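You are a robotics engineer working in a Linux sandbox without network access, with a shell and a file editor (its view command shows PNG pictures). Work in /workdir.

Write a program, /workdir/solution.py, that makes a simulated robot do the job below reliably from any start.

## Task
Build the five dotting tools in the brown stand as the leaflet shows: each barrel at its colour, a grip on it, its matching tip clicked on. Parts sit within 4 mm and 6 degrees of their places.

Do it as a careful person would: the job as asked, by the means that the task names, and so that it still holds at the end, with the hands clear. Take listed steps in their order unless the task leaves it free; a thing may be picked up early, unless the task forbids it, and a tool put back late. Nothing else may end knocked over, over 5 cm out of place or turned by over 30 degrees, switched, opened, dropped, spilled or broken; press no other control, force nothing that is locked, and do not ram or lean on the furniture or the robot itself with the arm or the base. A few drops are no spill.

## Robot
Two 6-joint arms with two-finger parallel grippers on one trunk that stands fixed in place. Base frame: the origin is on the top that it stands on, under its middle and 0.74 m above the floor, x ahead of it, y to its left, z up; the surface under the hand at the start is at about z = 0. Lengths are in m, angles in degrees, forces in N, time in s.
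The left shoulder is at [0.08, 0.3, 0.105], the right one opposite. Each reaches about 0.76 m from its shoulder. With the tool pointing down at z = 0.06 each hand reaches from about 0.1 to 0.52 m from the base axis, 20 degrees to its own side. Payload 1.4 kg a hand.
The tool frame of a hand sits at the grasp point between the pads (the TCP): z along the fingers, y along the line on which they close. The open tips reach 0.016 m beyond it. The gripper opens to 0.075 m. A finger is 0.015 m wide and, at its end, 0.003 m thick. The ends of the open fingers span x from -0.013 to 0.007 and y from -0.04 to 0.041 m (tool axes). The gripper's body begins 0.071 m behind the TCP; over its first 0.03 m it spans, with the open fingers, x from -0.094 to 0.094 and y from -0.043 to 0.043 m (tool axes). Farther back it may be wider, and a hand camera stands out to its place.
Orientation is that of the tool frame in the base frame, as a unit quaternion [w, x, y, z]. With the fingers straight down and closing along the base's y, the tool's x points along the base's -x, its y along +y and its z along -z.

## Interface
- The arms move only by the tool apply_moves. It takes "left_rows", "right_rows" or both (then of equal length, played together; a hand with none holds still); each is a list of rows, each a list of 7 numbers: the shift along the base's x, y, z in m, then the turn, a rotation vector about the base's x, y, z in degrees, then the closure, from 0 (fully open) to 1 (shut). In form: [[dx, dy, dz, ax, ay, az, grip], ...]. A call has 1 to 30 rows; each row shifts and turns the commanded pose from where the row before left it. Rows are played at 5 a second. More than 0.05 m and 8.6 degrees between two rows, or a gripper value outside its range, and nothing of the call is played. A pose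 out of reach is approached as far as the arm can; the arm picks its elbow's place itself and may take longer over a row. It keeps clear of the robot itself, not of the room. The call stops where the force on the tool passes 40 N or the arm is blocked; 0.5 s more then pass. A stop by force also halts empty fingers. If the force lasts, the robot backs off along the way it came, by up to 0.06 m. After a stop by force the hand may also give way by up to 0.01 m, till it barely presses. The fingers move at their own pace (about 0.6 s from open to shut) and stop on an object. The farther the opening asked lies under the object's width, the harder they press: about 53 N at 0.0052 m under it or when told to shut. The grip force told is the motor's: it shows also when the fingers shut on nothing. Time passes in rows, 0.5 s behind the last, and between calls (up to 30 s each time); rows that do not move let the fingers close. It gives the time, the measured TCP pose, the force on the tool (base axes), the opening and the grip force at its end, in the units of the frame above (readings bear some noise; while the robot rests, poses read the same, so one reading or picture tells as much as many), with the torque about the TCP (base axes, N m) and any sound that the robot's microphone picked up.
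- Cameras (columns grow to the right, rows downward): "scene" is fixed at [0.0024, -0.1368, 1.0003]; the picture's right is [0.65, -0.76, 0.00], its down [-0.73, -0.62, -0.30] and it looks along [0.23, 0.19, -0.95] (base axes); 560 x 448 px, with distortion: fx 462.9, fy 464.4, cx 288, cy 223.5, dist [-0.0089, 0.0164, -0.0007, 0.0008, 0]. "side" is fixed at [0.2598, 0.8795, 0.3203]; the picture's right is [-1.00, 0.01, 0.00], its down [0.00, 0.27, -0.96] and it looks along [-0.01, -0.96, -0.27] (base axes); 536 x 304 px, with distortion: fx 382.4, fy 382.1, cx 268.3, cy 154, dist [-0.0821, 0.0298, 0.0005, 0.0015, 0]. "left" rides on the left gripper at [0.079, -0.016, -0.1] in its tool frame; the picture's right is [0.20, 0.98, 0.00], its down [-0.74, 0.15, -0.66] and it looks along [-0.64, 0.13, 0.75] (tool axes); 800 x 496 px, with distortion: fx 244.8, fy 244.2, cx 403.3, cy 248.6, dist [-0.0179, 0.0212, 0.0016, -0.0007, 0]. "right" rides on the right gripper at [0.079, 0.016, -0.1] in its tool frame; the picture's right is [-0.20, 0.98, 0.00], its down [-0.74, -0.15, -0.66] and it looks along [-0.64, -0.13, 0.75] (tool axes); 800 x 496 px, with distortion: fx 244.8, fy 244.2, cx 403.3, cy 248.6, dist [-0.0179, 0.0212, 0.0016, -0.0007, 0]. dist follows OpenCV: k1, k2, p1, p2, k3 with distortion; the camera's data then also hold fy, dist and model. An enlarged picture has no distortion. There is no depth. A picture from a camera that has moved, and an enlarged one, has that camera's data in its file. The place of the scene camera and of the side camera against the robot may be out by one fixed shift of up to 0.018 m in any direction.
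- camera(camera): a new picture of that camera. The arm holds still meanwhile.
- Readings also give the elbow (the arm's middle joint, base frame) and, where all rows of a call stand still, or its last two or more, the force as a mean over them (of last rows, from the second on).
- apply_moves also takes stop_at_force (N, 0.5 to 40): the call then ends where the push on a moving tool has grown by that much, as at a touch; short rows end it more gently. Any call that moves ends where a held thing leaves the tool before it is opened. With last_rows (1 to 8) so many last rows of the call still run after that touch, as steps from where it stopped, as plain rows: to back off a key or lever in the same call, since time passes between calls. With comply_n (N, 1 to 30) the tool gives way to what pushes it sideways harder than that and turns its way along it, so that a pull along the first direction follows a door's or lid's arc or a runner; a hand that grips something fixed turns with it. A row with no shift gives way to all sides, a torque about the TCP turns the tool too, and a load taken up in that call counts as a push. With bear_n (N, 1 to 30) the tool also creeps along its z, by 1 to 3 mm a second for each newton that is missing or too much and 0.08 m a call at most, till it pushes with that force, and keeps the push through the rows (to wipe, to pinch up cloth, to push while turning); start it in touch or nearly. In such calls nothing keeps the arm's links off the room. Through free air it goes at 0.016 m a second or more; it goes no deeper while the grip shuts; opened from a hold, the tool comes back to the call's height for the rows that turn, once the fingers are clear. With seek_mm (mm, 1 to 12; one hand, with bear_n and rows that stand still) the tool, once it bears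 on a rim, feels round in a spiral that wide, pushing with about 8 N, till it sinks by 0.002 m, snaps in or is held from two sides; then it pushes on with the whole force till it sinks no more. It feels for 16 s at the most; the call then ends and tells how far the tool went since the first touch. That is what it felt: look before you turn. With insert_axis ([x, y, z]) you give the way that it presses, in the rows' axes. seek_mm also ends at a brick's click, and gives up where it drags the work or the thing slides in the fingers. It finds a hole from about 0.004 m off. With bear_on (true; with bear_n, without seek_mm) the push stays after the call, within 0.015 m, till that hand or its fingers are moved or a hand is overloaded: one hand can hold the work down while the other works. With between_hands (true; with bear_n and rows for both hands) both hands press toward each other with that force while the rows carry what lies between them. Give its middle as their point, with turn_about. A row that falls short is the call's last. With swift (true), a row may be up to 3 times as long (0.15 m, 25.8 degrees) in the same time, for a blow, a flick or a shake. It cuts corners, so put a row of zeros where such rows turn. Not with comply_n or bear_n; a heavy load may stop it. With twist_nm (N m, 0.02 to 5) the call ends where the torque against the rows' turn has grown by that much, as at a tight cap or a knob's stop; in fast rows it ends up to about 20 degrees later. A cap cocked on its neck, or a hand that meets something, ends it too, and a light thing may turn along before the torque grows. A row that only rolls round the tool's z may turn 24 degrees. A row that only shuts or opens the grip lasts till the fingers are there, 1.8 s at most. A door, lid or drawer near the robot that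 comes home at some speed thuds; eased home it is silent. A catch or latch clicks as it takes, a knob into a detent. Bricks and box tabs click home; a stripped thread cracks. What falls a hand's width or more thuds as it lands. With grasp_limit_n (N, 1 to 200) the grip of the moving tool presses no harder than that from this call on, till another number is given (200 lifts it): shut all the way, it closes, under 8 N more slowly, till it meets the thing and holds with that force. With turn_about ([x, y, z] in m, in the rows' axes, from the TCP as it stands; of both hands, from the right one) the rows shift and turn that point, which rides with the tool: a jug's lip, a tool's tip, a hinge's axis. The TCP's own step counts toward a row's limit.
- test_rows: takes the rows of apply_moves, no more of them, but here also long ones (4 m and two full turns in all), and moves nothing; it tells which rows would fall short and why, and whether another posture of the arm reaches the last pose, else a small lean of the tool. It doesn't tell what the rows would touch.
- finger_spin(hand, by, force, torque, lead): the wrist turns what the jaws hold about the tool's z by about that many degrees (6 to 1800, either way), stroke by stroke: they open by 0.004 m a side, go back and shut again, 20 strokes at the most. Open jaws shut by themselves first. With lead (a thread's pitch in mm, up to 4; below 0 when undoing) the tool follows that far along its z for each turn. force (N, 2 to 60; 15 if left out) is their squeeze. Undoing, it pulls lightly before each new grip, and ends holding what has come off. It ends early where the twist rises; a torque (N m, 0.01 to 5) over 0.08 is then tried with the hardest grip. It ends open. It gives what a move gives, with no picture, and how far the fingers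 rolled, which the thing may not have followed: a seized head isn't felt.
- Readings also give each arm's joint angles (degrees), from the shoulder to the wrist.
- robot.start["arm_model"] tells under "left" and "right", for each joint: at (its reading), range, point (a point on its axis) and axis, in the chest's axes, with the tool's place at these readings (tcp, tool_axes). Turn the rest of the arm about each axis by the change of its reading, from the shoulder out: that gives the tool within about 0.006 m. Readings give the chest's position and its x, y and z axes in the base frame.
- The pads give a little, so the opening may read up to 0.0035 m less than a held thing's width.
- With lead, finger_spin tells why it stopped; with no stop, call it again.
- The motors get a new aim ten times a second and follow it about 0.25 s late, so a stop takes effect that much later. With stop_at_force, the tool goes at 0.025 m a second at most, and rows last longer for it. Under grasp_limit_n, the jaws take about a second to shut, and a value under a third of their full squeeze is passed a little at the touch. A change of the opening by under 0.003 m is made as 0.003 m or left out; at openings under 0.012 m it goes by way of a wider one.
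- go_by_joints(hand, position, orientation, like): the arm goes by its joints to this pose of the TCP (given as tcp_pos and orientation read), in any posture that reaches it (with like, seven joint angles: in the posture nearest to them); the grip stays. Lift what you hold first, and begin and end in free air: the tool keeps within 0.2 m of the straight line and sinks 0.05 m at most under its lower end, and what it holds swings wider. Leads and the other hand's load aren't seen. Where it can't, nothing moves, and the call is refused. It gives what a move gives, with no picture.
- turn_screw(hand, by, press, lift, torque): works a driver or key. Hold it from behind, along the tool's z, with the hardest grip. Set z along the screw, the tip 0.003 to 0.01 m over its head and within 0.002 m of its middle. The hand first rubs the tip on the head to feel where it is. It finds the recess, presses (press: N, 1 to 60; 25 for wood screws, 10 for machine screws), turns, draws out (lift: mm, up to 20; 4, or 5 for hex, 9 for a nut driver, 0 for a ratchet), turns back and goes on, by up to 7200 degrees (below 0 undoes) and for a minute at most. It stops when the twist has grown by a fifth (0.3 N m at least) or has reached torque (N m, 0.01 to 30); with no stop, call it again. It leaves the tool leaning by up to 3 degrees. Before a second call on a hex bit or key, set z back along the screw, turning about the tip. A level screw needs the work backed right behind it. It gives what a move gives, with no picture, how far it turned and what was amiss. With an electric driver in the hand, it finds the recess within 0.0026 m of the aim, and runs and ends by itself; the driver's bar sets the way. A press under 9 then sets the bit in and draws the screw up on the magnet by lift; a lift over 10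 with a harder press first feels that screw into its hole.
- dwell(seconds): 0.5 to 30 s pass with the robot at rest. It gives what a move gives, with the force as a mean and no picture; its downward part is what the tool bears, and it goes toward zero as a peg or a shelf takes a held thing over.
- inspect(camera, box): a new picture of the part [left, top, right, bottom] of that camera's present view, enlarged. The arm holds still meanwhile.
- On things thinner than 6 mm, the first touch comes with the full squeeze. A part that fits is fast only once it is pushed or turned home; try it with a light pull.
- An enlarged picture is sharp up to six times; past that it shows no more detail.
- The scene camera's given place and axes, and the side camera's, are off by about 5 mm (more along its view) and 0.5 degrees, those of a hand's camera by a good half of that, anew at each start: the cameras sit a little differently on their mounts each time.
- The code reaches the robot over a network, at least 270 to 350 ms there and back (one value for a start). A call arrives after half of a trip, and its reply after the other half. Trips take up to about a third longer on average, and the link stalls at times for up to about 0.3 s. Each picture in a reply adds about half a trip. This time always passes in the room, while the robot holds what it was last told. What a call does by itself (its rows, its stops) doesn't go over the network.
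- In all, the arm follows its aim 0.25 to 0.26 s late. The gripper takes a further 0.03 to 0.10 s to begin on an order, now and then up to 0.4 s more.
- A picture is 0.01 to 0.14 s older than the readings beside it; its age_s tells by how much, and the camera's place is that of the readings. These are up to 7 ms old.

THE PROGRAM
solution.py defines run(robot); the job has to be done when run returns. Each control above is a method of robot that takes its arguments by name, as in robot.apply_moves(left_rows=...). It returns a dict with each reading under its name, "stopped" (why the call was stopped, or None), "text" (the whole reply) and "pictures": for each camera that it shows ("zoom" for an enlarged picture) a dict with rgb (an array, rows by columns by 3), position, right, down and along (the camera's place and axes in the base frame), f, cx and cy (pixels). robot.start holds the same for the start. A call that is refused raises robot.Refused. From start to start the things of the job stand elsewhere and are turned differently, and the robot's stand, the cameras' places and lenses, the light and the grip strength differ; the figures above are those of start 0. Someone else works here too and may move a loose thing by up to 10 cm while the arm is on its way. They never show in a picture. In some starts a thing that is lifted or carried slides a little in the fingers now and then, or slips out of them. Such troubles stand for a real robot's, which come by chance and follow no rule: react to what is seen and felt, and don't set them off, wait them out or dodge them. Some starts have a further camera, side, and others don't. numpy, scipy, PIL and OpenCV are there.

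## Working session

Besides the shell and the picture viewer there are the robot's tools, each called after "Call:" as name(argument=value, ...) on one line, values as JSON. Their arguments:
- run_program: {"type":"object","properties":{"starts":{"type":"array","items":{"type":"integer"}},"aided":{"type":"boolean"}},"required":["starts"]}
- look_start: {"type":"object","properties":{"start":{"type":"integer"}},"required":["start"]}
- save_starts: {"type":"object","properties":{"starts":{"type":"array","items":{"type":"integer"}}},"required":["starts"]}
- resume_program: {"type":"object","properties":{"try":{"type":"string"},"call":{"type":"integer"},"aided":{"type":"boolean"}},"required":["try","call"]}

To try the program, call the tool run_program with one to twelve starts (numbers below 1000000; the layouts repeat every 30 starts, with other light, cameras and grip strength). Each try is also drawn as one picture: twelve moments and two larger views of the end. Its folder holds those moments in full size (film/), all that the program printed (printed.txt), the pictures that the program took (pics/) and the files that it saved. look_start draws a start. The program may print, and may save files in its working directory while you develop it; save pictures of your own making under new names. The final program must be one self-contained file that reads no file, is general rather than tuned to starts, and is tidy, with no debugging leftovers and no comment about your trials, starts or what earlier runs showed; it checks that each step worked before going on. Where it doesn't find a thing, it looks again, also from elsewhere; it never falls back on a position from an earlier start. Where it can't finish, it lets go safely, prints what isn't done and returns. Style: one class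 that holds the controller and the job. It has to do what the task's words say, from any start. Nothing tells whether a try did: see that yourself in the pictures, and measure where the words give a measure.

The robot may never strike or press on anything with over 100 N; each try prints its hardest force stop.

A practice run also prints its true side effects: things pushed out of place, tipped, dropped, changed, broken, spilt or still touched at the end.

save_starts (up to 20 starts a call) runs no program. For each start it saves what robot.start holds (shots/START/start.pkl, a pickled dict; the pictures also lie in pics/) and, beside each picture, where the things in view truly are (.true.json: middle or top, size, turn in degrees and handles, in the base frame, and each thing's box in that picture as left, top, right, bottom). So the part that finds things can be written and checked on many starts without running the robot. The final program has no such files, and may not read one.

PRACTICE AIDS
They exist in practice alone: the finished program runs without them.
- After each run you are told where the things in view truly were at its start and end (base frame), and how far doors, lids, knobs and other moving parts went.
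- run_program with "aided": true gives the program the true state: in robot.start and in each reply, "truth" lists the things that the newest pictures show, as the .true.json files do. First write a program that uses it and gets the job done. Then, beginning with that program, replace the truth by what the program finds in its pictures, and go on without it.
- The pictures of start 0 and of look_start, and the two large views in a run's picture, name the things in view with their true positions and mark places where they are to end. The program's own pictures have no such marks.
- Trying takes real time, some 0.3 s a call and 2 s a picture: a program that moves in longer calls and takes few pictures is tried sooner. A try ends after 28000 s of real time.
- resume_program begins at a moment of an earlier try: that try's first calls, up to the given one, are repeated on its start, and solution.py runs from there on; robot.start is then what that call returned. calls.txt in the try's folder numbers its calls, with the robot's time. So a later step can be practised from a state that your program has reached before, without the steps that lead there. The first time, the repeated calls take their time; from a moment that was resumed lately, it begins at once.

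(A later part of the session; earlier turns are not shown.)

```bash
cd /workdir; cat src/80_job.py src/90_debug.py dev/r4.py dev/r5.py; cat /tmp/ed.py; cat /tmp/show.sh; cat dev/off.py; ls runs dev
```

```text
    # ----- The job -----

    def survey(self):
        for spot in place(self.board, np.pad(SEARCH_SPOTS[:LAID_OUT_SPOTS], ((0, 0), (0, 1)))):
            self.scan(spot)

    def is_done(self, kind, colour):
        part = self.built(kind, colour)
        return bool(part) and part.height < SEAT_TOLERANCE and (part.clicked or kind != "tip")

    def advance(self, kind, colour):
        """Does the next step toward having the part of this kind on the tool of this colour."""
        holder = next((hand for hand, arm in self.arms.items() if arm.held), None)
        if holder:
            return self.seat_part(holder, colour)
        if self.built(kind, colour):
            return self.press_home(self.built(kind, colour))
        parts = self.search(kind, colour, self.last_seen)
        if not parts:
            raise RuntimeError(f"no {kind} for the {colour} tool was found")
        for choices, goal in ((grasps(kind, True), colour), (grasps(kind, False), None), (tight_grasps(kind), None)):
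            plans = [self.plan_take(part, choices, goal) for part in parts]
            if any(plans):
                break
        else:
            for part in parts:
                self.lose(part)
            raise RuntimeError(f"no hand can get at a {kind} for the {colour} tool")
        plan = min(filter(None, plans), key=lambda plan: plan.cost + 10 * max(0.85 - plan.part.quality, 0))
        if self.take(plan) and not plan.direct:
            self.lay_down(plan.hand, colour)

    def free_hands(self, colour):
        """Opens fingers that hold nothing or hold a part on its seat, and lifts the hands clear."""
        for hand, arm in self.arms.items():
            part = arm.held
            if part and (part.seat or not self.holds(hand)):
                arm.held, seat = None, self.seat_pose(part.kind, colour)
                if np.hypot(*within(seat, part.pose[:3, 3])[:2]) < 4 * MM:
                    part.seat, part.pose, part.height = colour, seat, np.inf
                else:
                    self.lose(part)
            if not arm.held and arm.closure == 1:
                self.set_opening(hand, self.opening(hand) + 2 * FINGER_GAP)
            if self.clearance(hand, self.joints(hand), self.opening(hand), floor=TRAVEL_FLOOR)[0] < 0:
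                self.rise(hand, HOVER)

    def recover(self, colour, start_over):
        """Frees the hands after a setback and looks for what went missing. To start over, lays the part down."""
        self.free_hands(colour)
        part_missing, seat_missing = self.part_missing, self.seat_missing
        self.part_missing = self.seat_missing = False
        if part_missing or seat_missing:
            self.find_stand_again()
        if part_missing:
            self.scan(self.last_seen)
        for hand, arm in self.arms.items():
            if arm.held and start_over:
                self.lay_down(hand, colour)

    def build_in(self, kind, colour):
        """Works at one part of one tool till it is home or too much has gone wrong; the hands end empty."""
        self.poor_sights, self.caution, setbacks, troubled = [], 0, 0, False
        for step in range(MOST_STEPS + MOST_SETBACKS):
            giving_up = step >= MOST_STEPS or setbacks >= MOST_SETBACKS
            try:
                if troubled or giving_up:
                    self.recover(colour, start_over=giving_up or setbacks % 2 == 0)
                troubled = False
                if giving_up or self.is_done(kind, colour):
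                    return
                self.advance(kind, colour)
            except (RuntimeError, self.robot.Refused) as setback:
                self.complain(setback)
                setbacks, troubled = setbacks + 1, True
        raise RuntimeError(f"the hands could not be freed of the {kind} for the {colour} tool")

    def complain(self, setback):
        print(f"Setback: {setback}.")

    def shows(self, view, part):
        known = part.pose
        support = self.fit([view], [part], [spread(2 * MM, DEG)], 6 * MM)[0, 0]
        part.pose = known
        return support > 0.5

    def look_over_tools(self):
        """Looks at the row of tools from the front, and doubts each part that neither hand's picture bears out."""
        unseen = [part for part in self.parts if part.seat]
        for hand in self.arms:
            if not unseen:
                break
            points = np.vstack([place(part.pose, np.outer((0, PROFILES[part.kind][-1, 0]), UP)) for part in unseen])
            self.set_opening(hand, FULL_OPENING)
            goal = self.viewpoint(hand, points, lambda tools, eyes: 6 * np.abs(eyes[:, 1]) + 2 * eyes[:, 2] ** 2,
                                  (0.15, 0.24), skip=[self.stand, *unseen])
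            if goal is not None:
                self.travel(hand, goal)
                view = self.photograph(hand, points, 20 * MM)
                view.spread = FIXED
                unseen = [part for part in unseen if not self.shows(view, part)]
        for part in unseen:
            self.doubted(part)
            if not self.built("tip", part.seat) or part.kind == "tip":
                part.height = np.inf

    def doubted(self, part):
        pass

    def steps_left(self):
        """(kind, colour) of what is not done, in the leaflet's order."""
        from_right = list(self.stand.holes if self.stand else COLOURS)
        return [(kind, colour) for kind in PROFILES for colour in (from_right if kind == "barrel" else from_right[::-1])
                if not self.is_done(kind, colour)]

    def build(self):
        try:
            self.calibrate()
            self.survey()
            for _ in range(PASSES):
                for kind, colour in self.steps_left():
                    if next((step for step in self.steps_left() if step[1] == colour), None) == (kind, colour):
                        self.build_in(kind, colour)
                self.look_over_tools()
                if not self.steps_left():
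                    break
        except (RuntimeError, self.robot.Refused) as trouble:
            print(f"Stopping: {trouble}.")
        self.withdraw()
        for kind, colour in self.steps_left():
            print(f"Not done: the {colour} tool's {kind} is not in its place.")

    def withdraw(self):
        """Takes both hands, empty, away from the work."""
        for hand, arm in self.arms.items():
            try:
                if arm.held:
                    self.rise(hand, -part_points(arm.held)[:, 2].min(), step=5 * MM, stop_at_force=6)
                    self.let_go(hand)
                self.rest(hand)
            except (RuntimeError, self.robot.Refused) as trouble:
                print(f"The {hand} hand stays where it is: {trouble}.")


import json, pickle, time, traceback
np.set_printoptions(precision=2, suppress=True, linewidth=200)
LOG = open('notes.txt', 'w', buffering=1)
def note(*a): print(*a, file=LOG)
def tw(t): return f'{(t[:3]*1000).round(2)} {(t[3:]/DEG).round(2)}'
class Proxy:
    def __init__(s, r): s.r = r; s.start = r.start; s.Refused = r.Refused; s.n = 0; s.truth = {}
    def dr(s, h, r):
        q = np.roll(r[h + '_orientation'], -1); R = Rotation.from_quat(q); last = s.__dict__.get('R' + h, R); s.__dict__['R' + h] = R
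        return np.degrees((R * last.inv()).as_rotvec()).round(1)
    def __getattr__(s, name):
        def f(**k):
            r = getattr(s.r, name)(**k); s.n += 1
            if r.get('truth'): s.truth = r['truth']
            if name != 'inspect' and name != 'camera':
                h = 'left' if 'left_rows' in k else 'right'; rows = np.array(k.get(h + '_rows', [[0] * 7]))
                extra = {a: b for a, b in r.items() if a not in s.start and a not in ('stopped', 'text', 'pictures') and 'mean force' not in a and 'joints allow' not in a and b}
                note(f"  #{s.n} t={r.get('t')} {h[0]} n={len(rows)} d={(rows[:,:3].sum(0)*1000).round(1)} w={rows[:,3:6].sum(0).round(1)} g={rows[-1,6]:.2f}", {a: b for a, b in k.items() if 'rows' not in a} or '',
                     'p', (np.array(r[h + '_tcp_pos']) * 1000).round(1), 'dr', s.dr(h, r), 'F', r[h + '_wrist_force'], 'o', r[h + '_opening'], r[h + '_grip_force'], (r['stopped'] or '')[:90], extra or '', ' '.join('NOTE ' + l for l in r['text'].split('\n') if l and ':' not in l))
            return r
        return f
class Debug(DottingToolBuilder):
    count = 0
    quiet = False
    def make_view(self, hand, picture):
        v = super().make_view(hand, picture); v.n = getattr(self.robot, 'n', 0); return v
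    def fit(self, views, bodies, spreads, reach, riders=()):
        before = [t.pose.copy() for t in [*views, *bodies]]; t0 = time.process_time()
        s = super().fit(views, bodies, spreads, reach, riders)
        if self.quiet: return s
        self.count += 1
        note(f'    fit{self.count} pics', [v.n for v in views], [b.kind for b in bodies], 'support', s.round(2).tolist(), ' | '.join(tw(twist_between(a, t.pose)) for a, t, sp in zip(before, [*views, *bodies], [v.spread for v in views] + spreads * 2) if sp.max() > 1e-11), f'{time.process_time()-t0:.1f}s')
        ims = []
        for v in views:
            o = np.ascontiguousarray(v.rgb[:, :, ::-1].astype('uint8'))
            for body in bodies:
                for e in self.edges(v, body):
                    for p in e.pixels: cv2.circle(o, tuple((p * 8).astype(int).tolist()), 8, (0, 255, 255) if e.look != 'dark' else (255, 0, 255), -1, cv2.LINE_AA, 3)
            ims.append(cv2.resize(o, (800, 496)))
        cv2.imwrite(f'fit{self.count:03d}.jpg', np.hstack(ims[:3]), [cv2.IMWRITE_JPEG_QUALITY, 85])
        return s
    def detect(self, view):
        self.quiet = True; super().detect(view); self.quiet = False
        note('  detect pic', view.n, ' '.join(f'{p.colour[:2]}{p.kind[0]}:{p.quality:.2f}' for p in self.parts if self.is_loose(p)))
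    def report(self, seat, part, support):
        note('  >> off', within(seat, part.pose[:3, 3]) * 1000, 'tilt', (part.pose[:3, 2] @ seat[:3, :3])[:2] / DEG, 'seat', seat[:3, 3] * 1000, seat[:2, 2] / DEG, 'sup', support.round(2).tolist(), 'sd', np.sqrt(np.diag(part.doubt))[:3] * 1000)
    def take(self, plan):
        note('TAKE', plan.hand, plan.part.colour, plan.part.kind, middle(plan.part) * 1000, plan.part.pose[:3, 2], 'cost', round(plan.cost, 2), 'grasp pitch', round(np.degrees(np.arccos(-plan.grasp.pose[2, 2]))), 'direct' if plan.direct else 'STAGED', *(['TIGHT', round(plan.grasp.pose[2, 1], 2), round(plan.grasp.opening * 1000)] if plan.grasp.tight else []))
        if not super().take(plan): note('  REPLAN'); return False
        g = np.linalg.inv(self.arms[plan.hand].in_hand); e = place(g, FINGER_END * UP); z = g[:3, 2]; t = -(e[:2] @ z[:2]) / (z[:2] @ z[:2] + 1e-9); e2 = place(plan.grasp.pose, FINGER_END * UP); z2 = plan.grasp.pose[:3, 2]; t2 = -(e2[:2] @ z2[:2]) / (z2[:2] @ z2[:2] + 1e-9)
        note(f'  in hand: pitch {np.degrees(np.arccos(-z[2])):.1f} depth {-t*1000:.1f} ({-t2*1000:.1f}) height {(e+t*z)[2]*1000:.1f} ({(e2+t2*z2)[2]*1000:.1f})'); return True
    def advance(self, kind, colour):
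        note('ADVANCE', kind, colour, 'call', self.robot.n); self.dump(f'st{self.robot.n}'); super().advance(kind, colour)
    def complain(self, setback):
        note('SETBACK', self.robot.n, setback)
    def doubted(self, part):
        note('DOUBTED', part.kind, part.seat)
    def dump(self, name):
        d = {k: v for k, v in self.__dict__.items() if k != 'robot'}
        d['readings'] = {k: v for k, v in self.readings.items() if k != 'pictures'}; d['n'] = self.robot.n
        pickle.dump(d, open(name + '.pkl', 'wb'))
def resumed(robot, blob):
    import base64
    b = Debug.__new__(Debug); b.part_missing = b.seat_missing = False; b.__dict__.update(pickle.loads(base64.b64decode(blob))); [a.__dict__.setdefault("skew", np.eye(4)) for a in b.arms.values()]; b.robot = Proxy(robot); b.robot.n = b.n
    for p in b.parts: p.__dict__.setdefault('clicked', getattr(p, 'pressed', False))
    return b
def verdict(b):
    """Logs the truth (aided runs only)."""
    things = {}
    for cam in ('scene', 'left', 'right'):
        t = b.robot.camera(camera=cam).get('truth') or []
        t = t['things'] if isinstance(t, dict) else t
        for x in t: things[(x['name'], tuple(x['centre']))] = x
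    for x in sorted(things.values(), key=lambda x: (-round(x['centre'][1] / 0.02), x['centre'][2])):
        note('TRUE', x['name'], x['centre'], 'tilt', x.get('tilt'), 'z', x.get('foot_top_z'))
def run(robot):
    b = Debug(Proxy(robot))
    cal = b.calibrate
    def quiet():
        b.quiet = True; cal(); b.quiet = False; del b.__dict__['calibrate']
    b.calibrate = quiet
    t0 = time.process_time()
    try:
        b.build()
    except Exception: note(traceback.format_exc()); print(traceback.format_exc())
    note('END cpu', time.process_time() - t0, 'heights', ' '.join(f'{p.seat[:2]}{p.kind[0]}:{p.height*1000:.1f}' for p in b.parts if p.seat))
    if robot.start.get('truth'): verdict(b)
MOST_STEPS, MOST_SETBACKS = 36, 9
DROPS = {'barrel': 1, 'grip': 2, 'tip': 3}
class Dropper(Debug):
    """Lets parts fall on purpose, to practise the recovery."""
    budget = 0; dropped = None
    def build_in(self, kind, colour):
        self.done_drops = getattr(self, 'done_drops', set())
        self.budget = 0 if (kind, colour) in self.done_drops else DROPS[kind]; self.done_drops.add((kind, colour))
        super().build_in(kind, colour)
    def travel(self, hand, goal, make_way=True):
        self.armed = bool(self.arms[hand].held) and self.budget > 0 and not getattr(self, 'laying', False)
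        try: super().travel(hand, goal, make_way)
        finally: self.armed = False
    def lay_down(self, hand, colour=None):
        self.laying = True
        try: super().lay_down(hand, colour)
        finally: self.laying = False
    def play(self, hand, twists, **options):
        arm = self.arms[hand]
        if getattr(self, 'armed', False) and arm.held and len(twists) > 3:
            self.armed = False; self.budget -= 1
            rng = np.random.default_rng(int(self.readings['t'] * 1000)); k = int(rng.integers(1, min(len(twists), 29)))
            rows = [[*t[:3].tolist(), *(t[3:] / DEG).tolist(), 1.0 if i < k - 1 else 1 - (self.opening(hand) + 0.007) / 0.075] for i, t in enumerate(twists[:k + 1])]
            self.readings.update(self.robot.apply_moves(**{hand + '_rows': rows}))
            note('DROP', arm.held.colour, arm.held.kind, 'row', k, 'of', len(twists), 'at', self.tool_pose(hand)[:3, 3] * 1000)
            self.dropped = arm.held
            return super().play(hand, np.zeros((1, 6)))
        return super().play(hand, twists, **options)
    def detect(self, view):
        super().detect(view)
        t = self.robot.truth; t = t['things'] if isinstance(t, dict) else t
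        d = self.dropped
        if d:
            for x in t:
                if d.colour in x['name'] and d.kind in x['name'] and (d.kind != 'grip' or (abs(x['centre'][2] - 0.108) > 0.004)):
                    note('    truly', x['name'], within(self.board, np.array(x['centre'])).round(3) * 1000, 'tilt', x.get('tilt'), 'yaw', x.get('yaw'))
    def take(self, plan):
        r = super().take(plan)
        if r: self.dropped = None
        return r
def run(robot):
    b = Dropper(Proxy(robot))
    cal = b.calibrate
    def quiet():
        b.quiet = True; cal(); b.quiet = False; del b.__dict__['calibrate']
    b.calibrate = quiet
    t0 = time.process_time()
    try:
        b.build()
    except Exception: note(traceback.format_exc()); print(traceback.format_exc())
    note('END cpu', time.process_time() - t0, 'heights', ' '.join(f'{p.seat[:2]}{p.kind[0]}:{p.height*1000:.1f}' for p in b.parts if p.seat))
    if robot.start.get('truth'): verdict(b)
def sub(p, a, b):
    s=open(p).read(); assert a in s, (p, a); open(p,'w').write(s.replace(a,b))
def cut(p, a, b, new):
    s=open(p).read(); i=s.index(a); j=s.index(b,i) if b else len(s); open(p,'w').write(s[:i]+new+s[j:])
H,A,V,M,C,P,L,D,J,G=('/workdir/src/'+n+'.py' for n in '00_head 10_arm 20_vision 30_motion 40_calibrate 50_parts 60_plan 70_handle 80_job 90_debug'.split())
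show () 
{ 
    awk -v a="$2" -v b="$3" '{ if (match($0,/^  #[0-9]+/)) n=substr($0,4,RLENGTH-3)+0; else if ($1=="ADVANCE") n=$5; if (n>=a && n<=b) print }' runs/$1/notes.txt | cut -c1-${4:-210}
}
import glob,pickle,json,sys,time
exec(''.join(open(f).read() for f in sorted(glob.glob('/workdir/src/[0-8]*.py'))))
np.set_printoptions(precision=2,suppress=True,linewidth=200)
def loadpic(f):
    d=json.load(open(f[:-4]+'.json')); d['rgb']=cv2.imread(f)[:,:,::-1].copy(); return d
def builder(start):
    return DottingToolBuilder(Record(start=pickle.load(open(f'/workdir/shots/{start}/start.pkl','rb'))))
def zooms(d,b):
    log=[json.loads(l) for l in open(d+'/log.jsonl')]; zs=[l for l in log if l['call']=='inspect']
    for f,l in zip(sorted(glob.glob(d+'/pics/*_zoom.png')),zs):
        b.readings.update(l['r']); yield l['args']['camera'],loadpic(f)
def overlay(b,view,bodies,k=1):
    o=cv2.resize(view.rgb[:,:,::-1].astype('uint8'),None,fx=k,fy=k,interpolation=cv2.INTER_CUBIC)
    for body in bodies:
        for e in b.edges(view,body):
            for p in e.pixels: cv2.circle(o,tuple(((p+.5)*k*8-4).astype(int).tolist()),8,(0,255,255) if e.look!='dark' else (255,0,255),-1,cv2.LINE_AA,3)
    return o
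def tile(ims,cols,w=600,out='/workdir/v/a.png'):
    h=int(w*.62); ims=[cv2.resize(i,(w,h),interpolation=cv2.INTER_AREA) for i in ims]; ims+=[np.zeros_like(ims[0])]*(-len(ims)%cols)
    cv2.imwrite(out,np.vstack([np.hstack(ims[i:i+cols]) for i in range(0,len(ims),cols)]))
def state(run,st,name='state'):
    b=builder(st%30); b.__dict__.update(pickle.load(open(f'/workdir/runs/{run}_start{st}/{name}.pkl','rb')))
    for v in getattr(b,'views',[]):
        v.rgb=v.rgb.astype('f'); v.light=np.log(v.rgb+8); v.chroma=chroma(v.rgb)-np.float32(b.arms[v.hand].wood); v.members={}
    return b
def truth(st):
    T={}
    for f in glob.glob(f'/workdir/shots/{st}/pics/*.true.json'):
        for t in json.load(open(f))['things']: T[(t['name'],tuple(t['centre']))]=t
    return list(T.values())
def truepart(t):
    n=t['name']; kind=[k for k in PROFILES if k in n][0]; col=n.split()[0]
    ti=t['tilt']*DEG; y=(t['yaw']-(90 if kind=='barrel' else 0))*DEG
    ax=np.array([np.sin(ti)*np.cos(y),np.sin(ti)*np.sin(y),np.cos(ti)])
    return Record(kind=kind,colour=col,sightings=[],seat=None,pose=pose_along(ax,t['centre']-ax*t['size'][2]/2))
def trueparts(st): return [truepart(t) for t in truth(st) if any(k in t['name'] for k in PROFILES)]
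sys.path.insert(0,'/workdir/dev')
from pic import picfile
def viewof(b,run,st,call,hand):
    v=b.make_view(hand,loadpic(picfile(f'{run}_start{st}',call))); v.hands=[(b.seen_tool(v),b.opening(hand))]; return v
dev:
base.py
c3.pkl
c3.py
c4.py
c5.py
c6.py
c7.py
cal.pkl
cal.py
cal2.py
col.py
col2.py
d1.py
d2.py
d3.py
d4.py
d5.py
d6.py
d7.py
d8.py
d9.py
e1.py
e2.py
e3.py
e4.py
f1.py
f2.py
g1.py
g2.py
g3.py
k1.py
kin.py
l1.py
off.py
p1.py
p2.py
p3.py
p4.py
p5.py
p6.py
p7.py
pic.py
pnp.py
q1.py
q2.py
r1.py
r2.py
r3.py
r4.py
r5.py
s1.py
s2.py
s3.py
s4.py
s5.py
s6.py
t1.py
t2.py
t3.py
t4.py
t5.py
tl.sh
vis.py
w1.py
w2.py
w3.py
w4.py
w5.py

runs:
003_start0
004_start0
005_start0
006_start0
006_start3
007_start0
008_start0
009_start0
009_start12
009_start19
009_start20
009_start5
009_start6
010_start12
010_start19
010_start20
010_start5
011_start0
011_start19
011_start20
011_start5
011_start6
012_start0
013_start0
014_start0
015_start0
016_start0
017_start0
017_start1
017_start2
018_start0
019_start3
019_start4
019_start5
020_start5
021_start3
021_start5
021_start6
022_start3
022_start5
022_start6
023_start0
023_start4
023_start5
024_start10
024_start12
024_start19
024_start22
024_start28
024_start8
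025_start11
025_start13
025_start14
025_start15
025_start7
025_start9
026_start16
026_start17
026_start18
026_start20
026_start21
026_start23
```

```bash
cd /workdir; for s in 17 18 20 21 23; do echo "== $s"; grep -E "SETBACK|DOUBTED|Stopping|END" runs/026_start$s/notes.txt | grep -v "slipped out" | cut -c1-150; cat runs/026_start$s/printed.txt | head; done
```

```text
== 17
SETBACK 735 no tip for the red tool was found
SETBACK 777 no tip for the red tool was found
SETBACK 818 no tip for the red tool was found
SETBACK 860 no tip for the red tool was found
SETBACK 1078 the tip is not seen on the yellow tool
SETBACK 1301 the tip is not seen on the blue tool
SETBACK 1348 no tip for the blue tool was found
SETBACK 1388 no tip for the blue tool was found
SETBACK 1430 no tip for the blue tool was found
SETBACK 1512 no hand can get at a tip for the blue tool
SETBACK 1525 the fingers did not get hold of the blue tip
SETBACK 1548 the tip and its seat on the purple tool were not made out
SETBACK 1553 the tip and its seat on the purple tool were not made out
SETBACK 1670 no hand can get at a tip for the blue tool
END cpu 545.452810889 heights pub:-0.1 blb:-0.0 grb:-0.0 yeb:-0.1 reb:-0.5 reg:-0.0 yeg:0.1 grg:-0.2 blg:-0.2 pug:-0.3 ret:-1.1 yet:-1.7 grt:-1.0 put:
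== 18
SETBACK 65 no hand can get at a barrel for the purple tool
SETBACK 73 no hand can get at a barrel for the purple tool
SETBACK 81 no hand can get at a barrel for the purple tool
SETBACK 89 no hand can get at a barrel for the purple tool
SETBACK 97 no hand can get at a barrel for the purple tool
SETBACK 105 no hand can get at a barrel for the purple tool
SETBACK 113 no hand can get at a barrel for the purple tool
SETBACK 121 no hand can get at a barrel for the purple tool
SETBACK 229 no hand can get at a barrel for the green tool
SETBACK 237 no hand can get at a barrel for the green tool
SETBACK 245 no hand can get at a barrel for the green tool
SETBACK 253 no hand can get at a barrel for the green tool
SETBACK 261 no hand can get at a barrel for the green tool
SETBACK 269 no hand can get at a barrel for the green tool
SETBACK 277 no hand can get at a barrel for the green tool
SETBACK 285 no hand can get at a barrel for the green tool
SETBACK 308 no hand can get at a barrel for the yellow tool
SETBACK 360 the left arm came too near the robot itself
SETBACK 558 the grip is not seen on the blue tool
SETBACK 650 the red tip is not where it was
SETBACK 658 no hand can get at a tip for the red tool
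SETBACK 671 no hand can get at a tip for the red tool
SETBACK 678 no hand can get at a tip for the red tool
SETBACK 700 no hand can get at a tip for the red tool
SETBACK 711 no hand can get at a tip for the red tool
SETBACK 776 the tip is not seen on the yellow tool
SETBACK 981 no hand can get at a tip for the blue tool
SETBACK 986 no hand can get at a tip for the blue tool
SETBACK 990 no hand can get at a tip for the blue tool
SETBACK 994 no hand can get at a tip for the blue tool
SETBACK 998 no hand can get at a tip for the blue tool
SETBACK 1002 no hand can get at a tip for the blue tool
SETBACK 1036 no hand can get at a barrel for the green tool
SETBACK 1044 no hand can get at a barrel for the green tool
SETBACK 1052 no hand can get at a barrel for the green tool
SETBACK 1060 no hand can get at a barrel for the green tool
SETBACK 1068 no hand can get at a barrel for the green tool
SETBACK 1076 no hand can get at a barrel for the green tool
SETBACK 1087 no hand can get at a barrel for the green tool
SETBACK 1094 no hand can get at a barrel for the green tool
SETBACK 1106 no hand can get at a barrel for the green tool
SETBACK 1142 no hand can get at a grip for the purple tool
SETBACK 1149 no hand can get at a grip for the purple tool
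SETBACK 1153 no hand can get at a grip for the purple tool
SETBACK 1155 no hand can get at a grip for the purple tool
SETBACK 1157 no hand can get at a grip for the purple tool
SETBACK 1162 no hand can get at a grip for the purple tool
SETBACK 1166 no hand can get at a grip for the purple tool
SETBACK 1171 no hand can get at a grip for the purple tool
SETBACK 1236 no hand can get at a tip for the blue tool
SETBACK 1244 no hand can get at a tip for the blue tool
SETBACK 1254 no hand can get at a tip for the blue tool
SETBACK 1280 the stand was not found
SETBACK 1283 no hand can get at a tip for the blue tool
SETBACK 1309 the stand was not found
SETBACK 1311 no hand can get at a tip for the blue tool
SETBACK 1326 no hand can get at a tip for the blue tool
SETBACK 1330 no hand can get at a tip for the blue tool
SETBACK 1343 no hand can get at a barrel for the green tool
SETBACK 1351 no hand can get at a barrel for the green tool
SETBACK 1362 no hand can get at a barrel for the green tool
SETBACK 1374 no hand can get at a barrel for the green tool
SETBACK 1388 no hand can get at a barrel for the green tool
SETBACK 1397 no hand can get at a barrel for the green tool
SETBACK 1405 no hand can get at a barrel for the green tool
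SETBACK 1413 no hand can get at a barrel for the green tool
SETBACK 1427 no hand can get at a barrel for the green tool
SETBACK 1435 no hand can get at a grip for the purple tool
SETBACK 1476 no hand can get at a tip for the blue tool
SETBACK 1481 no hand can get at a tip for the blue tool
SETBACK 1485 no hand can get at a tip for the blue tool
SETBACK 1513 no hand can get at a tip for the blue tool
SETBACK 1523 no hand can get at a tip for the blue tool
SETBACK 1531 no hand can get at a tip for the blue tool
SETBACK 1541 no hand can get at a tip for the blue tool
SETBACK 1552 no hand can get at a tip for the blue tool
SETBACK 1557 no hand can get at a tip for the blue tool
SETBACK 1647 the fingers did not get hold of the purple tip
SETBACK 1685 the tip and its seat on the purple tool were not made out
SETBACK 1712 the stand was not found
SETBACK 1732 the tip and its seat on the purple tool were not made out
SETBACK 1758 the tip and its seat on the purple tool were not made out
SETBACK 1792 the tip and its seat on the purple tool were not made out
SETBACK 1821 the stand was not found
DOUBTED barrel blue
DOUBTED barrel yellow
DOUBTED barrel red
DOUBTED grip red
DOUBTED grip yellow
DOUBTED grip blue
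DOUBTED tip yellow
DOUBTED barrel purple
DOUBTED tip red
DOUBTED grip purple
END cpu 834.2635788900001 heights blb:inf yeb:0.1 reb:0.0 reg:-0.1 yeg:-0.1 blg:inf yet:inf pub:inf ret:inf pug:inf
Not done: the purple tool's barrel is not in its place.
Not done: the blue tool's barrel is not in its place.
Not done: the green tool's barrel is not in its place.
Not done: the green tool's grip is not in its place.
Not done: the blue tool's grip is not in its place.
Not done: the purple tool's grip is not in its place.
Not done: the red tool's tip is not in its place.
Not done: the yellow tool's tip is not in its place.
Not done: the green tool's tip is not in its place.
Not done: the blue tool's tip is not in its place.
== 20
SETBACK 550 the grip is not seen on the green tool
SETBACK 863 the tip is not seen on the red tool
SETBACK 878 the tip is not seen on the red tool
SETBACK 1051 no tip for the yellow tool was found
SETBACK 1091 no tip for the yellow tool was found
SETBACK 1132 no tip for the yellow tool was found
SETBACK 1174 no tip for the yellow tool was found
SETBACK 1214 no tip for the yellow tool was found
SETBACK 1254 no tip for the yellow tool was found
SETBACK 1295 no tip for the yellow tool was found
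SETBACK 1368 no hand can get at a tip for the green tool
SETBACK 1374 no hand can get at a tip for the green tool
SETBACK 1378 no hand can get at a tip for the green tool
SETBACK 1382 no hand can get at a tip for the green tool
SETBACK 1386 no hand can get at a tip for the green tool
SETBACK 1390 no hand can get at a tip for the green tool
SETBACK 1710 no tip for the yellow tool was found
SETBACK 1751 no tip for the yellow tool was found
SETBACK 1793 no tip for the yellow tool was found
SETBACK 1834 no tip for the yellow tool was found
SETBACK 1873 no tip for the yellow tool was found
SETBACK 1914 no tip for the yellow tool was found
SETBACK 1954 no tip for the yellow tool was found
SETBACK 1994 no tip for the yellow tool was found
SETBACK 2036 no tip for the yellow tool was found
SETBACK 2036 no hand can get at a tip for the green tool
DOUBTED grip red
SETBACK 2160 no tip for the yellow tool was found
SETBACK 2200 no tip for the yellow tool was found
SETBACK 2240 no tip for the yellow tool was found
SETBACK 2280 no tip for the yellow tool was found
SETBACK 2320 no tip for the yellow tool was found
SETBACK 2360 no tip for the yellow tool was found
SETBACK 2400 no tip for the yellow tool was found
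SETBACK 2440 no tip for the yellow tool was found
SETBACK 2480 no tip for the yellow tool was found
END cpu 857.13192122 heights pub:0.1 blb:0.2 grb:0.0 yeb:-0.1 reb:0.4 reg:0.7 yeg:-0.1 grg:-0.1 blg:-0.1 pug:-0.2 ret:-1.2 blt:-0.8 put:-0.8 grt:-0.9
Not done: the yellow tool's tip is not in its place.
== 21
SETBACK 1339 no hand can get at a tip for the blue tool
SETBACK 1343 no hand can get at a tip for the blue tool
SETBACK 1345 no hand can get at a tip for the blue tool
SETBACK 1347 no hand can get at a tip for the blue tool
SETBACK 1349 no hand can get at a tip for the blue tool
SETBACK 1351 no hand can get at a tip for the blue tool
SETBACK 1433 the tip is not seen on the purple tool
SETBACK 1438 no hand can get at a tip for the purple tool
SETBACK 1444 no hand can get at a tip for the purple tool
SETBACK 1448 no hand can get at a tip for the purple tool
SETBACK 1452 no hand can get at a tip for the purple tool
SETBACK 1525 no hand can get at a tip for the blue tool
SETBACK 1529 no hand can get at a tip for the blue tool
SETBACK 1531 no hand can get at a tip for the blue tool
SETBACK 1533 no hand can get at a tip for the blue tool
SETBACK 1535 no hand can get at a tip for the blue tool
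SETBACK 1537 no hand can get at a tip for the blue tool
SETBACK 1539 no hand can get at a tip for the blue tool
SETBACK 1541 no hand can get at a tip for the blue tool
SETBACK 1543 no hand can get at a tip for the blue tool
SETBACK 1547 no hand can get at a tip for the blue tool
SETBACK 1550 no hand can get at a tip for the blue tool
SETBACK 1552 no hand can get at a tip for the blue tool
SETBACK 1554 no hand can get at a tip for the blue tool
SETBACK 1556 no hand can get at a tip for the blue tool
SETBACK 1558 no hand can get at a tip for the blue tool
SETBACK 1560 no hand can get at a tip for the blue tool
SETBACK 1562 no hand can get at a tip for the blue tool
SETBACK 1564 no hand can get at a tip for the blue tool
END cpu 505.484643198 heights pub:-0.2 blb:0.0 grb:0.1 yeb:-0.0 reb:0.0 reg:-0.2 yeg:-0.2 grg:0.1 blg:-0.2 pug:-0.3 ret:-1.1 yet:-1.4 grt:-0.8 put:-0.
Not done: the blue tool's tip is not in its place.
== 23
SETBACK 315 the barrel and its seat on the red tool were not made out
SETBACK 348 the barrel and its seat on the red tool were not made out
SETBACK 622 the white grip is not where it was
SETBACK 720 the grip and its seat on the purple tool were not made out
SETBACK 767 no hand can get at a tip for the red tool
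SETBACK 967 the stand was not found
SETBACK 1010 no tip for the yellow tool was found
SETBACK 1050 no tip for the yellow tool was found
SETBACK 1090 no tip for the yellow tool was found
SETBACK 1210 the tip is not seen on the green tool
SETBACK 1491 the tip is not seen on the purple tool
SETBACK 1539 no tip for the purple tool was found
SETBACK 1579 no tip for the purple tool was found
SETBACK 1621 no tip for the purple tool was found
SETBACK 1662 no tip for the purple tool was found
SETBACK 1705 no tip for the purple tool was found
SETBACK 1745 no tip for the purple tool was found
SETBACK 1785 no tip for the purple tool was found
SETBACK 1828 no tip for the purple tool was found
SETBACK 1869 no tip for the purple tool was found
SETBACK 1911 no tip for the purple tool was found
SETBACK 1951 no tip for the purple tool was found
SETBACK 1989 no tip for the purple tool was found
SETBACK 2029 no tip for the purple tool was found
SETBACK 2069 no tip for the purple tool was found
SETBACK 2109 no tip for the purple tool was found
SETBACK 2148 no tip for the purple tool was found
SETBACK 2191 no tip for the purple tool was found
SETBACK 2232 no tip for the purple tool was found
SETBACK 2272 no tip for the purple tool was found
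SETBACK 2314 no tip for the purple tool was found
SETBACK 2356 no tip for the purple tool was found
SETBACK 2398 no tip for the purple tool was found
SETBACK 2402 the left arm finds no free way
SETBACK 2445 no tip for the purple tool was found
SETBACK 2485 no tip for the purple tool was found
END cpu 908.307503157 heights pub:0.2 blb:0.1 grb:0.6 yeb:-0.0 reb:0.0 reg:-0.2 yeg:1.2 grg:0.3 blg:-0.2 pug:0.0 ret:-1.8 yet:-0.9 grt:-1.3 blt:-1.4
Not done: the purple tool's tip is not in its place.
```

```bash
cd /workdir; cat dev/p7.py; cat dev/g2.py; cat dev/d7.py; cat dev/pic.py; cat m.py
```

```text
# path planning dry run: survey viewpoints, takes and seatings, with teleporting arms
import sys; argv=sys.argv[1:]; __name__='x'
exec(open('/workdir/dev/p5.py').read())
def tele(b):
    def play(hand,twists,**o):
        T=b.read_pose(hand)
        for t in twists: T=twisted(T,t)
        x,y,z,w=Rotation.from_matrix(T[:3,:3]).as_quat(); b.readings[hand+'_orientation']=[w,x,y,z]; b.readings[hand+'_tcp_pos']=T[:3,3]
        b.readings[hand+'_opening']=max(FULL_OPENING*(1-b.arms[hand].closure),.012); b.rows+=len(twists)
    b.play=play; b.rows=0; b.photograph=lambda *a: None; b.detect=lambda v: None
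for st in map(int,argv):
    rng=np.random.default_rng(st); b=setup(st,rng,True); tele(b); t0=time.process_time(); out=[]
    def attempt(name,f):
        try: return f()
        except RuntimeError as e: out.append(f'{name}:{e}')
    for hand in b.arms:
        for az,pi in CALIBRATION_HEADINGS:
            points = place(b.stand.pose, [hole + offset for hole in b.stand.holes.values() for offset in (DOT_OFFSET, 0)])
            g=b.viewpoint(hand,points,lambda tools,eyes:6*np.linalg.norm(turn_vector(tools[:, :3, :3] @ heading(-SIDE[hand]*az*DEG, pi*DEG).T), axis=1)+20*np.maximum(.4-eyes[:,2],0),(.15,.22))
            attempt('cal',lambda:b.travel(hand,g))
    for k,spot in enumerate(place(b.board, np.pad(SEARCH_SPOTS, ((0, 0), (0, 1))))):
        b.photograph=lambda *a: 1; n=b.rows; attempt(f'scan{k}',lambda:b.scan(spot))
    for kind,colour in b.steps_left():
        ps=b.loose_parts(kind,colour); plans=[b.plan_take(p,grasps(p.kind,True),colour) for p in ps]
        if any(plans):
            pl=min(filter(None,plans),key=lambda p:p.cost); p=pl.part; hand=pl.hand
            def go():
                b.set_opening(hand,open_width(kind)); fr,g=b.best_take(hand,p,pl.grasp)[1]
                b.travel(hand,b.reach(hand,shifted(fr@g,HOVER*UP))[0][0]); b.arms[hand].held=p; b.arms[hand].in_hand=np.linalg.inv(g); b.set_opening(hand,0)
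                seated=b.best_seating(hand,kind,colour,g,slack=1)[1]; over=[shifted(seated,(ENTRY_DEPTHS[kind]+m)*UP) for m in (2*MM,18*MM)]
                p.pose=b.tool_pose(hand)@b.arms[hand].in_hand
                b.go_to_seat(hand,kind,colour,np.array([over[0],*way_down(seated),over[1]])); b.glide(hand,shifted(seated,HOVER*UP))
            attempt(colour+kind,go); b.arms[hand].held=None
        else: p=ps[0] if ps else new_part(kind,colour,UP,0*UP); b.parts+=[] if ps else [p]; out.append('S'+colour+kind)
        p.seat=colour; p.pose=b.seat_pose(kind,colour); p.height=0; p.clicked=True
        if kind=='tip':
            def pr():
                hand,way=b.plan_press(p); b.set_opening(hand,open_width(kind)); b.go_to_seat(hand,kind,colour,way)
            attempt('press'+colour,pr)
    for hand in b.arms: attempt('rest',lambda:b.rest(hand))
    print(st,out,b.rows,'rows',f'{time.process_time()-t0:.0f}s',flush=True)
# feasibility of parts lying in awkward places
exec(open('/workdir/dev/p5.py').read().split("if __name__")[0])
rng=np.random.default_rng(1)
def lying(b,kind,xy,yaw,level):
    ax=unit(np.array([np.cos(yaw),np.sin(yaw),-LYING_SLOPES[kind]])); m=place(b.board,np.r_[xy,0]); m[2]=level+LYING_HEIGHTS[kind][0]
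    return new_part(kind,'blue' if kind!='grip' else 'white',ax,m-ax*PROFILES[kind][-1,0]/2)
def tryit(b,p):
    b.parts=[q for q in b.parts if q.seat]+[p]
    for n,(c,g) in enumerate(((grasps(p.kind,True),'blue'),(grasps(p.kind,False),None),(tight_grasps(p.kind),None))):
        pl=b.plan_take(p,c,g)
        if pl: return 'DLT'[n]+(f'{pl.grasp.pose[2,1]:.1f}' if n==2 else '')+f':{pl.cost:.1f}'
    return '-'
for st in (int(a) for a in sys.argv[1:]):
    b=setup(st,rng); b.parts=[]
    for c in b.stand.holes:
        for k in ('barrel','grip'):
            if c=='blue' and k=='grip': continue
            p=new_part(k,c,UP,0*UP); p.seat=c; p.pose=b.seat_pose(k,c); p.height=0; b.parts.append(p)
    print(st,b.board[:3,3])
    for kind in ('grip','tip'):
        for name,xy,level,yaws in (('gap far',(199,0),0,(90,-90)),('gap near',(192,0),0,(90,-90)),('stand far side',(41,20),9,(90,-90)),('stand near side',(-53,20),9,(90,-90)),('stand end',(0,127),9,(0,180)),('near edge',(-123,0),0,(90,-90)),('rack',(-29,250),9,(90,-90)),('stand top',(20,20),49,(90,-90,0)),('stand top2',(-12,0),49,(90,-90))):
            print('  ',kind,name,[tryit(b,lying(b,kind,np.array(xy)*MM,y*DEG,level*MM)) for y in yaws],flush=True)
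exec(open('/workdir/dev/off.py').read())
runs=[a.split(':') for a in sys.argv[1:]]
for run,st in runs:
    st=int(st); notes=open(f'/workdir/runs/{run}_start{st}/notes.txt').read().split('\n')
    first=min(int(f.split('/st')[-1][:-4]) for f in glob.glob(f'/workdir/runs/{run}_start{st}/st*.pkl'))
    b=state(run,st,f'st{first}'); b.parts=[]; hand=None; T=trueparts(st); t0=time.process_time()
    for l in notes:
        w=l.split()
        if w and w[0].startswith('#'): hand={'l':'left','r':'right'}[w[2]]
        if w and w[0]=='ADVANCE': break
        if w and w[0]=='detect':
            b.readings[hand+'_opening']=.075; b.detect(viewof(b,run,st,int(w[2]),hand))
    out=[]
    for p in b.parts:
        t=min(T,key=lambda t:np.linalg.norm(middle(t)-middle(p))); d=np.linalg.norm(middle(t)-middle(p))*1000
        a=np.degrees(np.arccos(np.clip(abs(t.pose[:3,2]@p.pose[:3,2]) if p.kind=='grip' else t.pose[:3,2]@p.pose[:3,2],-1,1)))
        out.append(f'{p.colour[:2]}{p.kind[0]}:{p.quality:.2f}'+(f'(!d{d:.0f} a{a:.0f})' if d>7 or a>12 or t.colour!=p.colour else ''))
    print(run,st,len(b.parts),' '.join(out),f'{time.process_time()-t0:.0f}s')
import sys,glob
def picfile(run,call):
    calls=[l.split() for l in open(f'/workdir/runs/{run}/calls.txt')]
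    ins=[int(c[0]) for c in calls if c[-1]=='inspect']
    fs=sorted(glob.glob(f'/workdir/runs/{run}/pics/*_zoom.png'),key=lambda f:int(f.split('/')[-1].split('_')[0]))
    ins=ins[-len(fs):]
    return fs[ins.index(call)]
if __name__=='__main__': print(' '.join(picfile(sys.argv[1],int(c)) for c in sys.argv[2:]))
#!/usr/bin/env python3
"""montage: m.py out cols height files..."""
import sys, cv2, numpy as np, os
out, cols, h = sys.argv[1], int(sys.argv[2]), int(sys.argv[3])
ims=[]
for f in sys.argv[4:]:
    im=cv2.imread(f); im=cv2.resize(im,(int(im.shape[1]*h/im.shape[0]),h),interpolation=cv2.INTER_AREA if h<im.shape[0] else cv2.INTER_CUBIC)
    cv2.putText(im,os.path.basename(f)[:-4],(4,16),0,0.5,(0,0,255),1)
    ims.append(im)
rows=[np.hstack(ims[i:i+cols]) for i in range(0,len(ims),cols)]
W=max(r.shape[1] for r in rows)
cv2.imwrite(out,np.vstack([np.pad(r,((0,0),(0,W-r.shape[1]),(0,0))) for r in rows]))
```

```bash
cd /workdir; . /tmp/show.sh; show 026_start17 685 900 170 | grep -v "^  #" | cut -c1-170 | head -120
```

```text
DROP red tip row 11 of 21 at [302.17  -5.99 234.59]
SETBACK 687 the red tip slipped out of the fingers
    fit129 pics [691] ['stand'] support [[0.99]] [ 0.11 -0.04  0.52] [ 0.03  0.03 -0.02] 0.2s
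  detect pic 695 grt:0.98 yet:0.92 blt:0.97 put:0.93
    truly red ball tip [-28. 563. -42.] tilt 90 yaw 146.0
ADVANCE tip red call 695
  detect pic 697 grt:0.98 yet:0.92 blt:0.97 put:0.93
    truly red ball tip [-28. 563. -42.] tilt 90 yaw 146.0
  detect pic 699 grt:0.98 yet:0.86 blt:0.91 put:0.93
    truly red ball tip [-28. 563. -42.] tilt 90 yaw 146.0
  detect pic 701 grt:0.98 yet:0.86 blt:0.91 put:0.93
    truly red ball tip [-28. 563. -42.] tilt 90 yaw 146.0
  detect pic 703 grt:0.99 yet:0.85 blt:0.95 put:0.89
    truly red ball tip [-28. 563. -42.] tilt 90 yaw 146.0
  detect pic 705 grt:0.99 yet:0.85 blt:0.95 put:0.89
    truly red ball tip [-28. 563. -42.] tilt 90 yaw 146.0
  detect pic 707 grt:0.99 yet:0.78 blt:1.00 put:0.91
    truly red ball tip [-28. 563. -42.] tilt 90 yaw 146.0
  detect pic 709 grt:0.99 yet:0.78 blt:1.00 put:0.91
    truly red ball tip [-28. 563. -42.] tilt 90 yaw 146.0
  detect pic 711 grt:0.99 yet:0.78 blt:1.00 put:1.00
    truly red ball tip [-28. 563. -42.] tilt 90 yaw 146.0
  detect pic 713 grt:0.99 yet:0.89 blt:0.94 put:1.00
    truly red ball tip [-28. 563. -42.] tilt 90 yaw 146.0
  detect pic 715 grt:0.99 yet:0.89 blt:0.94 put:1.00
    truly red ball tip [-28. 563. -42.] tilt 90 yaw 146.0
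  detect pic 717 grt:0.99 yet:0.89 blt:0.94 put:1.00
    truly red ball tip [-28. 563. -42.] tilt 90 yaw 146.0
  detect pic 719 grt:1.00 yet:0.89 blt:0.94 put:1.00
    truly red ball tip [-28. 563. -42.] tilt 90 yaw 146.0
  detect pic 721 grt:1.00 yet:0.89 blt:0.94 put:1.00
    truly red ball tip [-28. 563. -42.] tilt 90 yaw 146.0
  detect pic 723 grt:1.00 yet:0.89 blt:0.94 put:1.00
    truly red ball tip [-28. 563. -42.] tilt 90 yaw 146.0
  detect pic 725 grt:1.00 yet:0.89 blt:0.94 put:1.00
    truly red ball tip [-28. 563. -42.] tilt 90 yaw 146.0
  detect pic 727 grt:0.97 yet:0.89 blt:0.94 put:0.99
    truly red ball tip [-28. 563. -42.] tilt 90 yaw 146.0
  detect pic 729 grt:0.98 yet:0.89 blt:0.94 put:0.99
    truly red ball tip [-28. 563. -42.] tilt 90 yaw 146.0
  detect pic 731 grt:1.00 yet:0.89 blt:0.94 put:0.99
    truly red ball tip [-28. 563. -42.] tilt 90 yaw 146.0
  detect pic 733 grt:1.00 yet:0.89 blt:0.94 put:0.99
    truly red ball tip [-28. 563. -42.] tilt 90 yaw 146.0
  detect pic 735 grt:1.00 yet:0.89 blt:0.94 put:0.99
    truly red ball tip [-28. 563. -42.] tilt 90 yaw 146.0
SETBACK 735 no tip for the red tool was found
ADVANCE tip red call 735
  detect pic 737 grt:1.00 yet:0.89 blt:0.94 put:0.99
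    truly red ball tip [-28. 563. -42.] tilt 90 yaw 146.0
  detect pic 739 grt:1.00 yet:0.92 blt:0.99 put:0.99
    truly red ball tip [-28. 563. -42.] tilt 90 yaw 146.0
  detect pic 741 grt:1.00 yet:0.92 blt:0.99 put:0.99
    truly red ball tip [-28. 563. -42.] tilt 90 yaw 146.0
  detect pic 743 grt:1.00 yet:0.92 blt:0.99 put:1.00
    truly red ball tip [-28. 563. -42.] tilt 90 yaw 146.0
  detect pic 745 grt:1.00 yet:0.92 blt:0.99 put:1.00
    truly red ball tip [-28. 563. -42.] tilt 90 yaw 146.0
  detect pic 747 grt:1.00 yet:0.92 blt:1.00 put:1.00
    truly red ball tip [-28. 563. -42.] tilt 90 yaw 146.0
  detect pic 750 grt:1.00 yet:0.92 blt:1.00 put:1.00
    truly red ball tip [-28. 563. -42.] tilt 90 yaw 146.0
  detect pic 752 grt:1.00 yet:0.81 blt:1.00 put:1.00
    truly red ball tip [-28. 563. -42.] tilt 90 yaw 146.0
  detect pic 755 grt:0.95 yet:0.97 blt:1.00 put:1.00
    truly red ball tip [-28. 563. -42.] tilt 90 yaw 146.0
  detect pic 757 grt:0.95 yet:0.97 blt:1.00 put:1.00
    truly red ball tip [-28. 563. -42.] tilt 90 yaw 146.0
  detect pic 759 grt:0.95 yet:0.97 blt:1.00 put:1.00
    truly red ball tip [-28. 563. -42.] tilt 90 yaw 146.0
  detect pic 761 grt:0.98 yet:0.97 blt:1.00 put:1.00
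    truly red ball tip [-28. 563. -42.] tilt 90 yaw 146.0
  detect pic 763 grt:0.98 yet:0.97 blt:1.00 put:1.00
    truly red ball tip [-28. 563. -42.] tilt 90 yaw 146.0
  detect pic 765 grt:0.98 yet:0.97 blt:1.00 put:1.00
    truly red ball tip [-28. 563. -42.] tilt 90 yaw 146.0
  detect pic 767 grt:0.98 yet:0.97 blt:1.00 put:1.00
    truly red ball tip [-28. 563. -42.] tilt 90 yaw 146.0
  detect pic 769 grt:0.99 yet:0.97 blt:1.00 put:0.97
    truly red ball tip [-28. 563. -42.] tilt 90 yaw 146.0
  detect pic 771 grt:1.00 yet:0.97 blt:1.00 put:0.97
    truly red ball tip [-28. 563. -42.] tilt 90 yaw 146.0
  detect pic 773 grt:1.00 yet:0.97 blt:1.00 put:0.97
    truly red ball tip [-28. 563. -42.] tilt 90 yaw 146.0
  detect pic 775 grt:1.00 yet:0.97 blt:1.00 put:0.97
    truly red ball tip [-28. 563. -42.] tilt 90 yaw 146.0
  detect pic 777 grt:1.00 yet:0.97 blt:1.00 put:0.97
    truly red ball tip [-28. 563. -42.] tilt 90 yaw 146.0
SETBACK 777 no tip for the red tool was found
ADVANCE tip red call 777
  detect pic 779 grt:1.00 yet:0.88 blt:0.95 put:0.97
    truly red ball tip [-28. 563. -42.] tilt 90 yaw 146.0
  detect pic 781 grt:1.00 yet:0.86 blt:0.95 put:0.97
    truly red ball tip [-28. 563. -42.] tilt 90 yaw 146.0
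  detect pic 784 grt:1.00 yet:0.86 blt:0.95 put:0.97
    truly red ball tip [-28. 563. -42.] tilt 90 yaw 146.0
  detect pic 786 grt:1.00 yet:0.85 blt:0.90 put:0.95
    truly red ball tip [-28. 563. -42.] tilt 90 yaw 146.0
  detect pic 788 grt:1.00 yet:0.85 blt:0.90 put:0.95
    truly red ball tip [-28. 563. -42.] tilt 90 yaw 146.0
  detect pic 790 grt:1.00 yet:0.77 blt:1.00 put:0.95
    truly red ball tip [-28. 563. -42.] tilt 90 yaw 146.0
  detect pic 792 grt:1.00 yet:0.77 blt:1.00 put:0.95
    truly red ball tip [-28. 563. -42.] tilt 90 yaw 146.0
  detect pic 794 grt:1.00 yet:0.86 blt:0.92 put:0.93
    truly red ball tip [-28. 563. -42.] tilt 90 yaw 146.0
  detect pic 796 grt:0.94 yet:0.96 blt:1.00 put:1.00
    truly red ball tip [-28. 563. -42.] tilt 90 yaw 146.0
  detect pic 798 grt:0.94 yet:0.96 blt:1.00 put:1.00
    truly red ball tip [-28. 563. -42.] tilt 90 yaw 146.0
  detect pic 800 grt:0.94 yet:0.96 blt:1.00 put:1.00
    truly red ball tip [-28. 563. -42.] tilt 90 yaw 146.0
  detect pic 802 grt:0.99 yet:0.96 blt:1.00 put:0.99
    truly red ball tip [-28. 563. -42.] tilt 90 yaw 146.0
  detect pic 804 grt:0.99 yet:0.96 blt:1.00 put:0.99
    truly red ball tip [-28. 563. -42.] tilt 90 yaw 146.0
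  detect pic 806 grt:0.99 yet:0.96 blt:1.00 put:0.99
    truly red ball tip [-28. 563. -42.] tilt 90 yaw 146.0
  detect pic 808 grt:0.99 yet:0.96 blt:1.00 put:0.99
    truly red ball tip [-28. 563. -42.] tilt 90 yaw 146.0
```

```bash
cd /workdir; cat dev/p5.py; ls runs/026_start17 | head -20; ls runs/026_start17/film
```

```text
exec(open('/workdir/dev/off.py').read())
BD={6:(.348,-.041),10:(.348,.109),15:(.348,-.041)}
def setup(st,rng,jitter=False):
    b=builder(st); T=truth(st); bd=[t['centre'] for t in T if 'board' in t['name']]
    parts=trueparts(st)
    if bd: bx,by=bd[0][:2]
    else:
        bs=[middle(p) for p in parts if p.kind=='barrel']; bx=bs[0][0]+.029; by=min(x[1] for x in bs)-.18
    b.stand=Record(kind='stand',pose=pose(np.eye(3),(bx-.032,by,STAND_TOP)),holes={c:(k-2)*HOLE_SPACING*LEFT for k,c in enumerate(['purple','blue','green','yellow','red'])})
    b.board=b.stand.pose
    for a in b.arms.values():
        if jitter: a.errors[:6]+=rng.normal(size=6)*ERROR_SIZES[:6]; a.errors[3]=rng.choice([-6,6])*DEG; a.errors[BASE_ERRORS]=-(b.true_forward('left' if a is b.arms['left'] else 'right',a.at)[0][0]-a.tool)[:3,3]
    for p in parts:
        p.quality=1;p.height=np.inf;p.clicked=False
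        if jitter and p.kind=='tip' and abs(p.pose[2,2])<.9:
            m=middle(p); ax=turn(rng.uniform(-np.pi,np.pi)*UP)@p.pose[:3,2]; p.pose=pose_along(ax,m+np.r_[rng.normal(size=2)*.005,0]-ax*.0125)
    b.parts=parts; return b
if __name__=='__main__':
  for st in range(int(sys.argv[1]),30,2):
    rng=np.random.default_rng(st+int(sys.argv[2])*100); b=setup(st,rng,int(sys.argv[2])); out=[]; t0=time.process_time()
    for kind,colour in b.steps_left():
        ps=b.loose_parts(kind,colour)
        if not ps: out.append(f'{colour[:2]}{kind[0]}:-'); p=new_part(kind,colour if kind!='grip' else 'white',UP,0*UP); b.parts.append(p)
        else:
            plans=[b.plan_take(p,grasps(p.kind,True),colour) for p in ps]
            if any(plans): pl=min(filter(None,plans),key=lambda p:p.cost); p=pl.part; tag=f'{pl.cost:.0f}' if pl.cost>3 else ''
            else:
                plans=[b.plan_take(p,grasps(p.kind,False)) for p in ps]
                if any(plans): pl=min(filter(None,plans),key=lambda p:p.cost); p=pl.part; tag=f'S{pl.cost:.0f}'
                else: p=ps[0]; tag=f'NONE{(middle(p)*1000).round()}{p.pose[:3,2].round(1)}'
            if tag: out.append(f'{colour[:2]}{kind[0]}:{tag}')
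        p.seat=colour; p.pose=b.seat_pose(kind,colour); p.height=0; p.clicked=True
        if kind=='tip':
            try: b.plan_press(p)
            except RuntimeError: out.append('NOPRESS'+colour)
    print(st,b.stand.pose[:2,3].round(2),' '.join(out),f'{time.process_time()-t0:.0f}s',flush=True)
calls.txt
film
film.png
fit001.jpg
fit002.jpg
fit003.jpg
fit004.jpg
fit005.jpg
fit006.jpg
fit007.jpg
fit008.jpg
fit009.jpg
fit010.jpg
fit011.jpg
fit012.jpg
fit013.jpg
fit014.jpg
fit015.jpg
fit016.jpg
fit017.jpg
00_0s.png
01_85s.png
02_184s.png
03_369s.png
04_704s.png
05_964s.png
06_1188s.png
07_1627s.png
08_2228s.png
09_2743s.png
10_3200s.png
11_3528s.png
```

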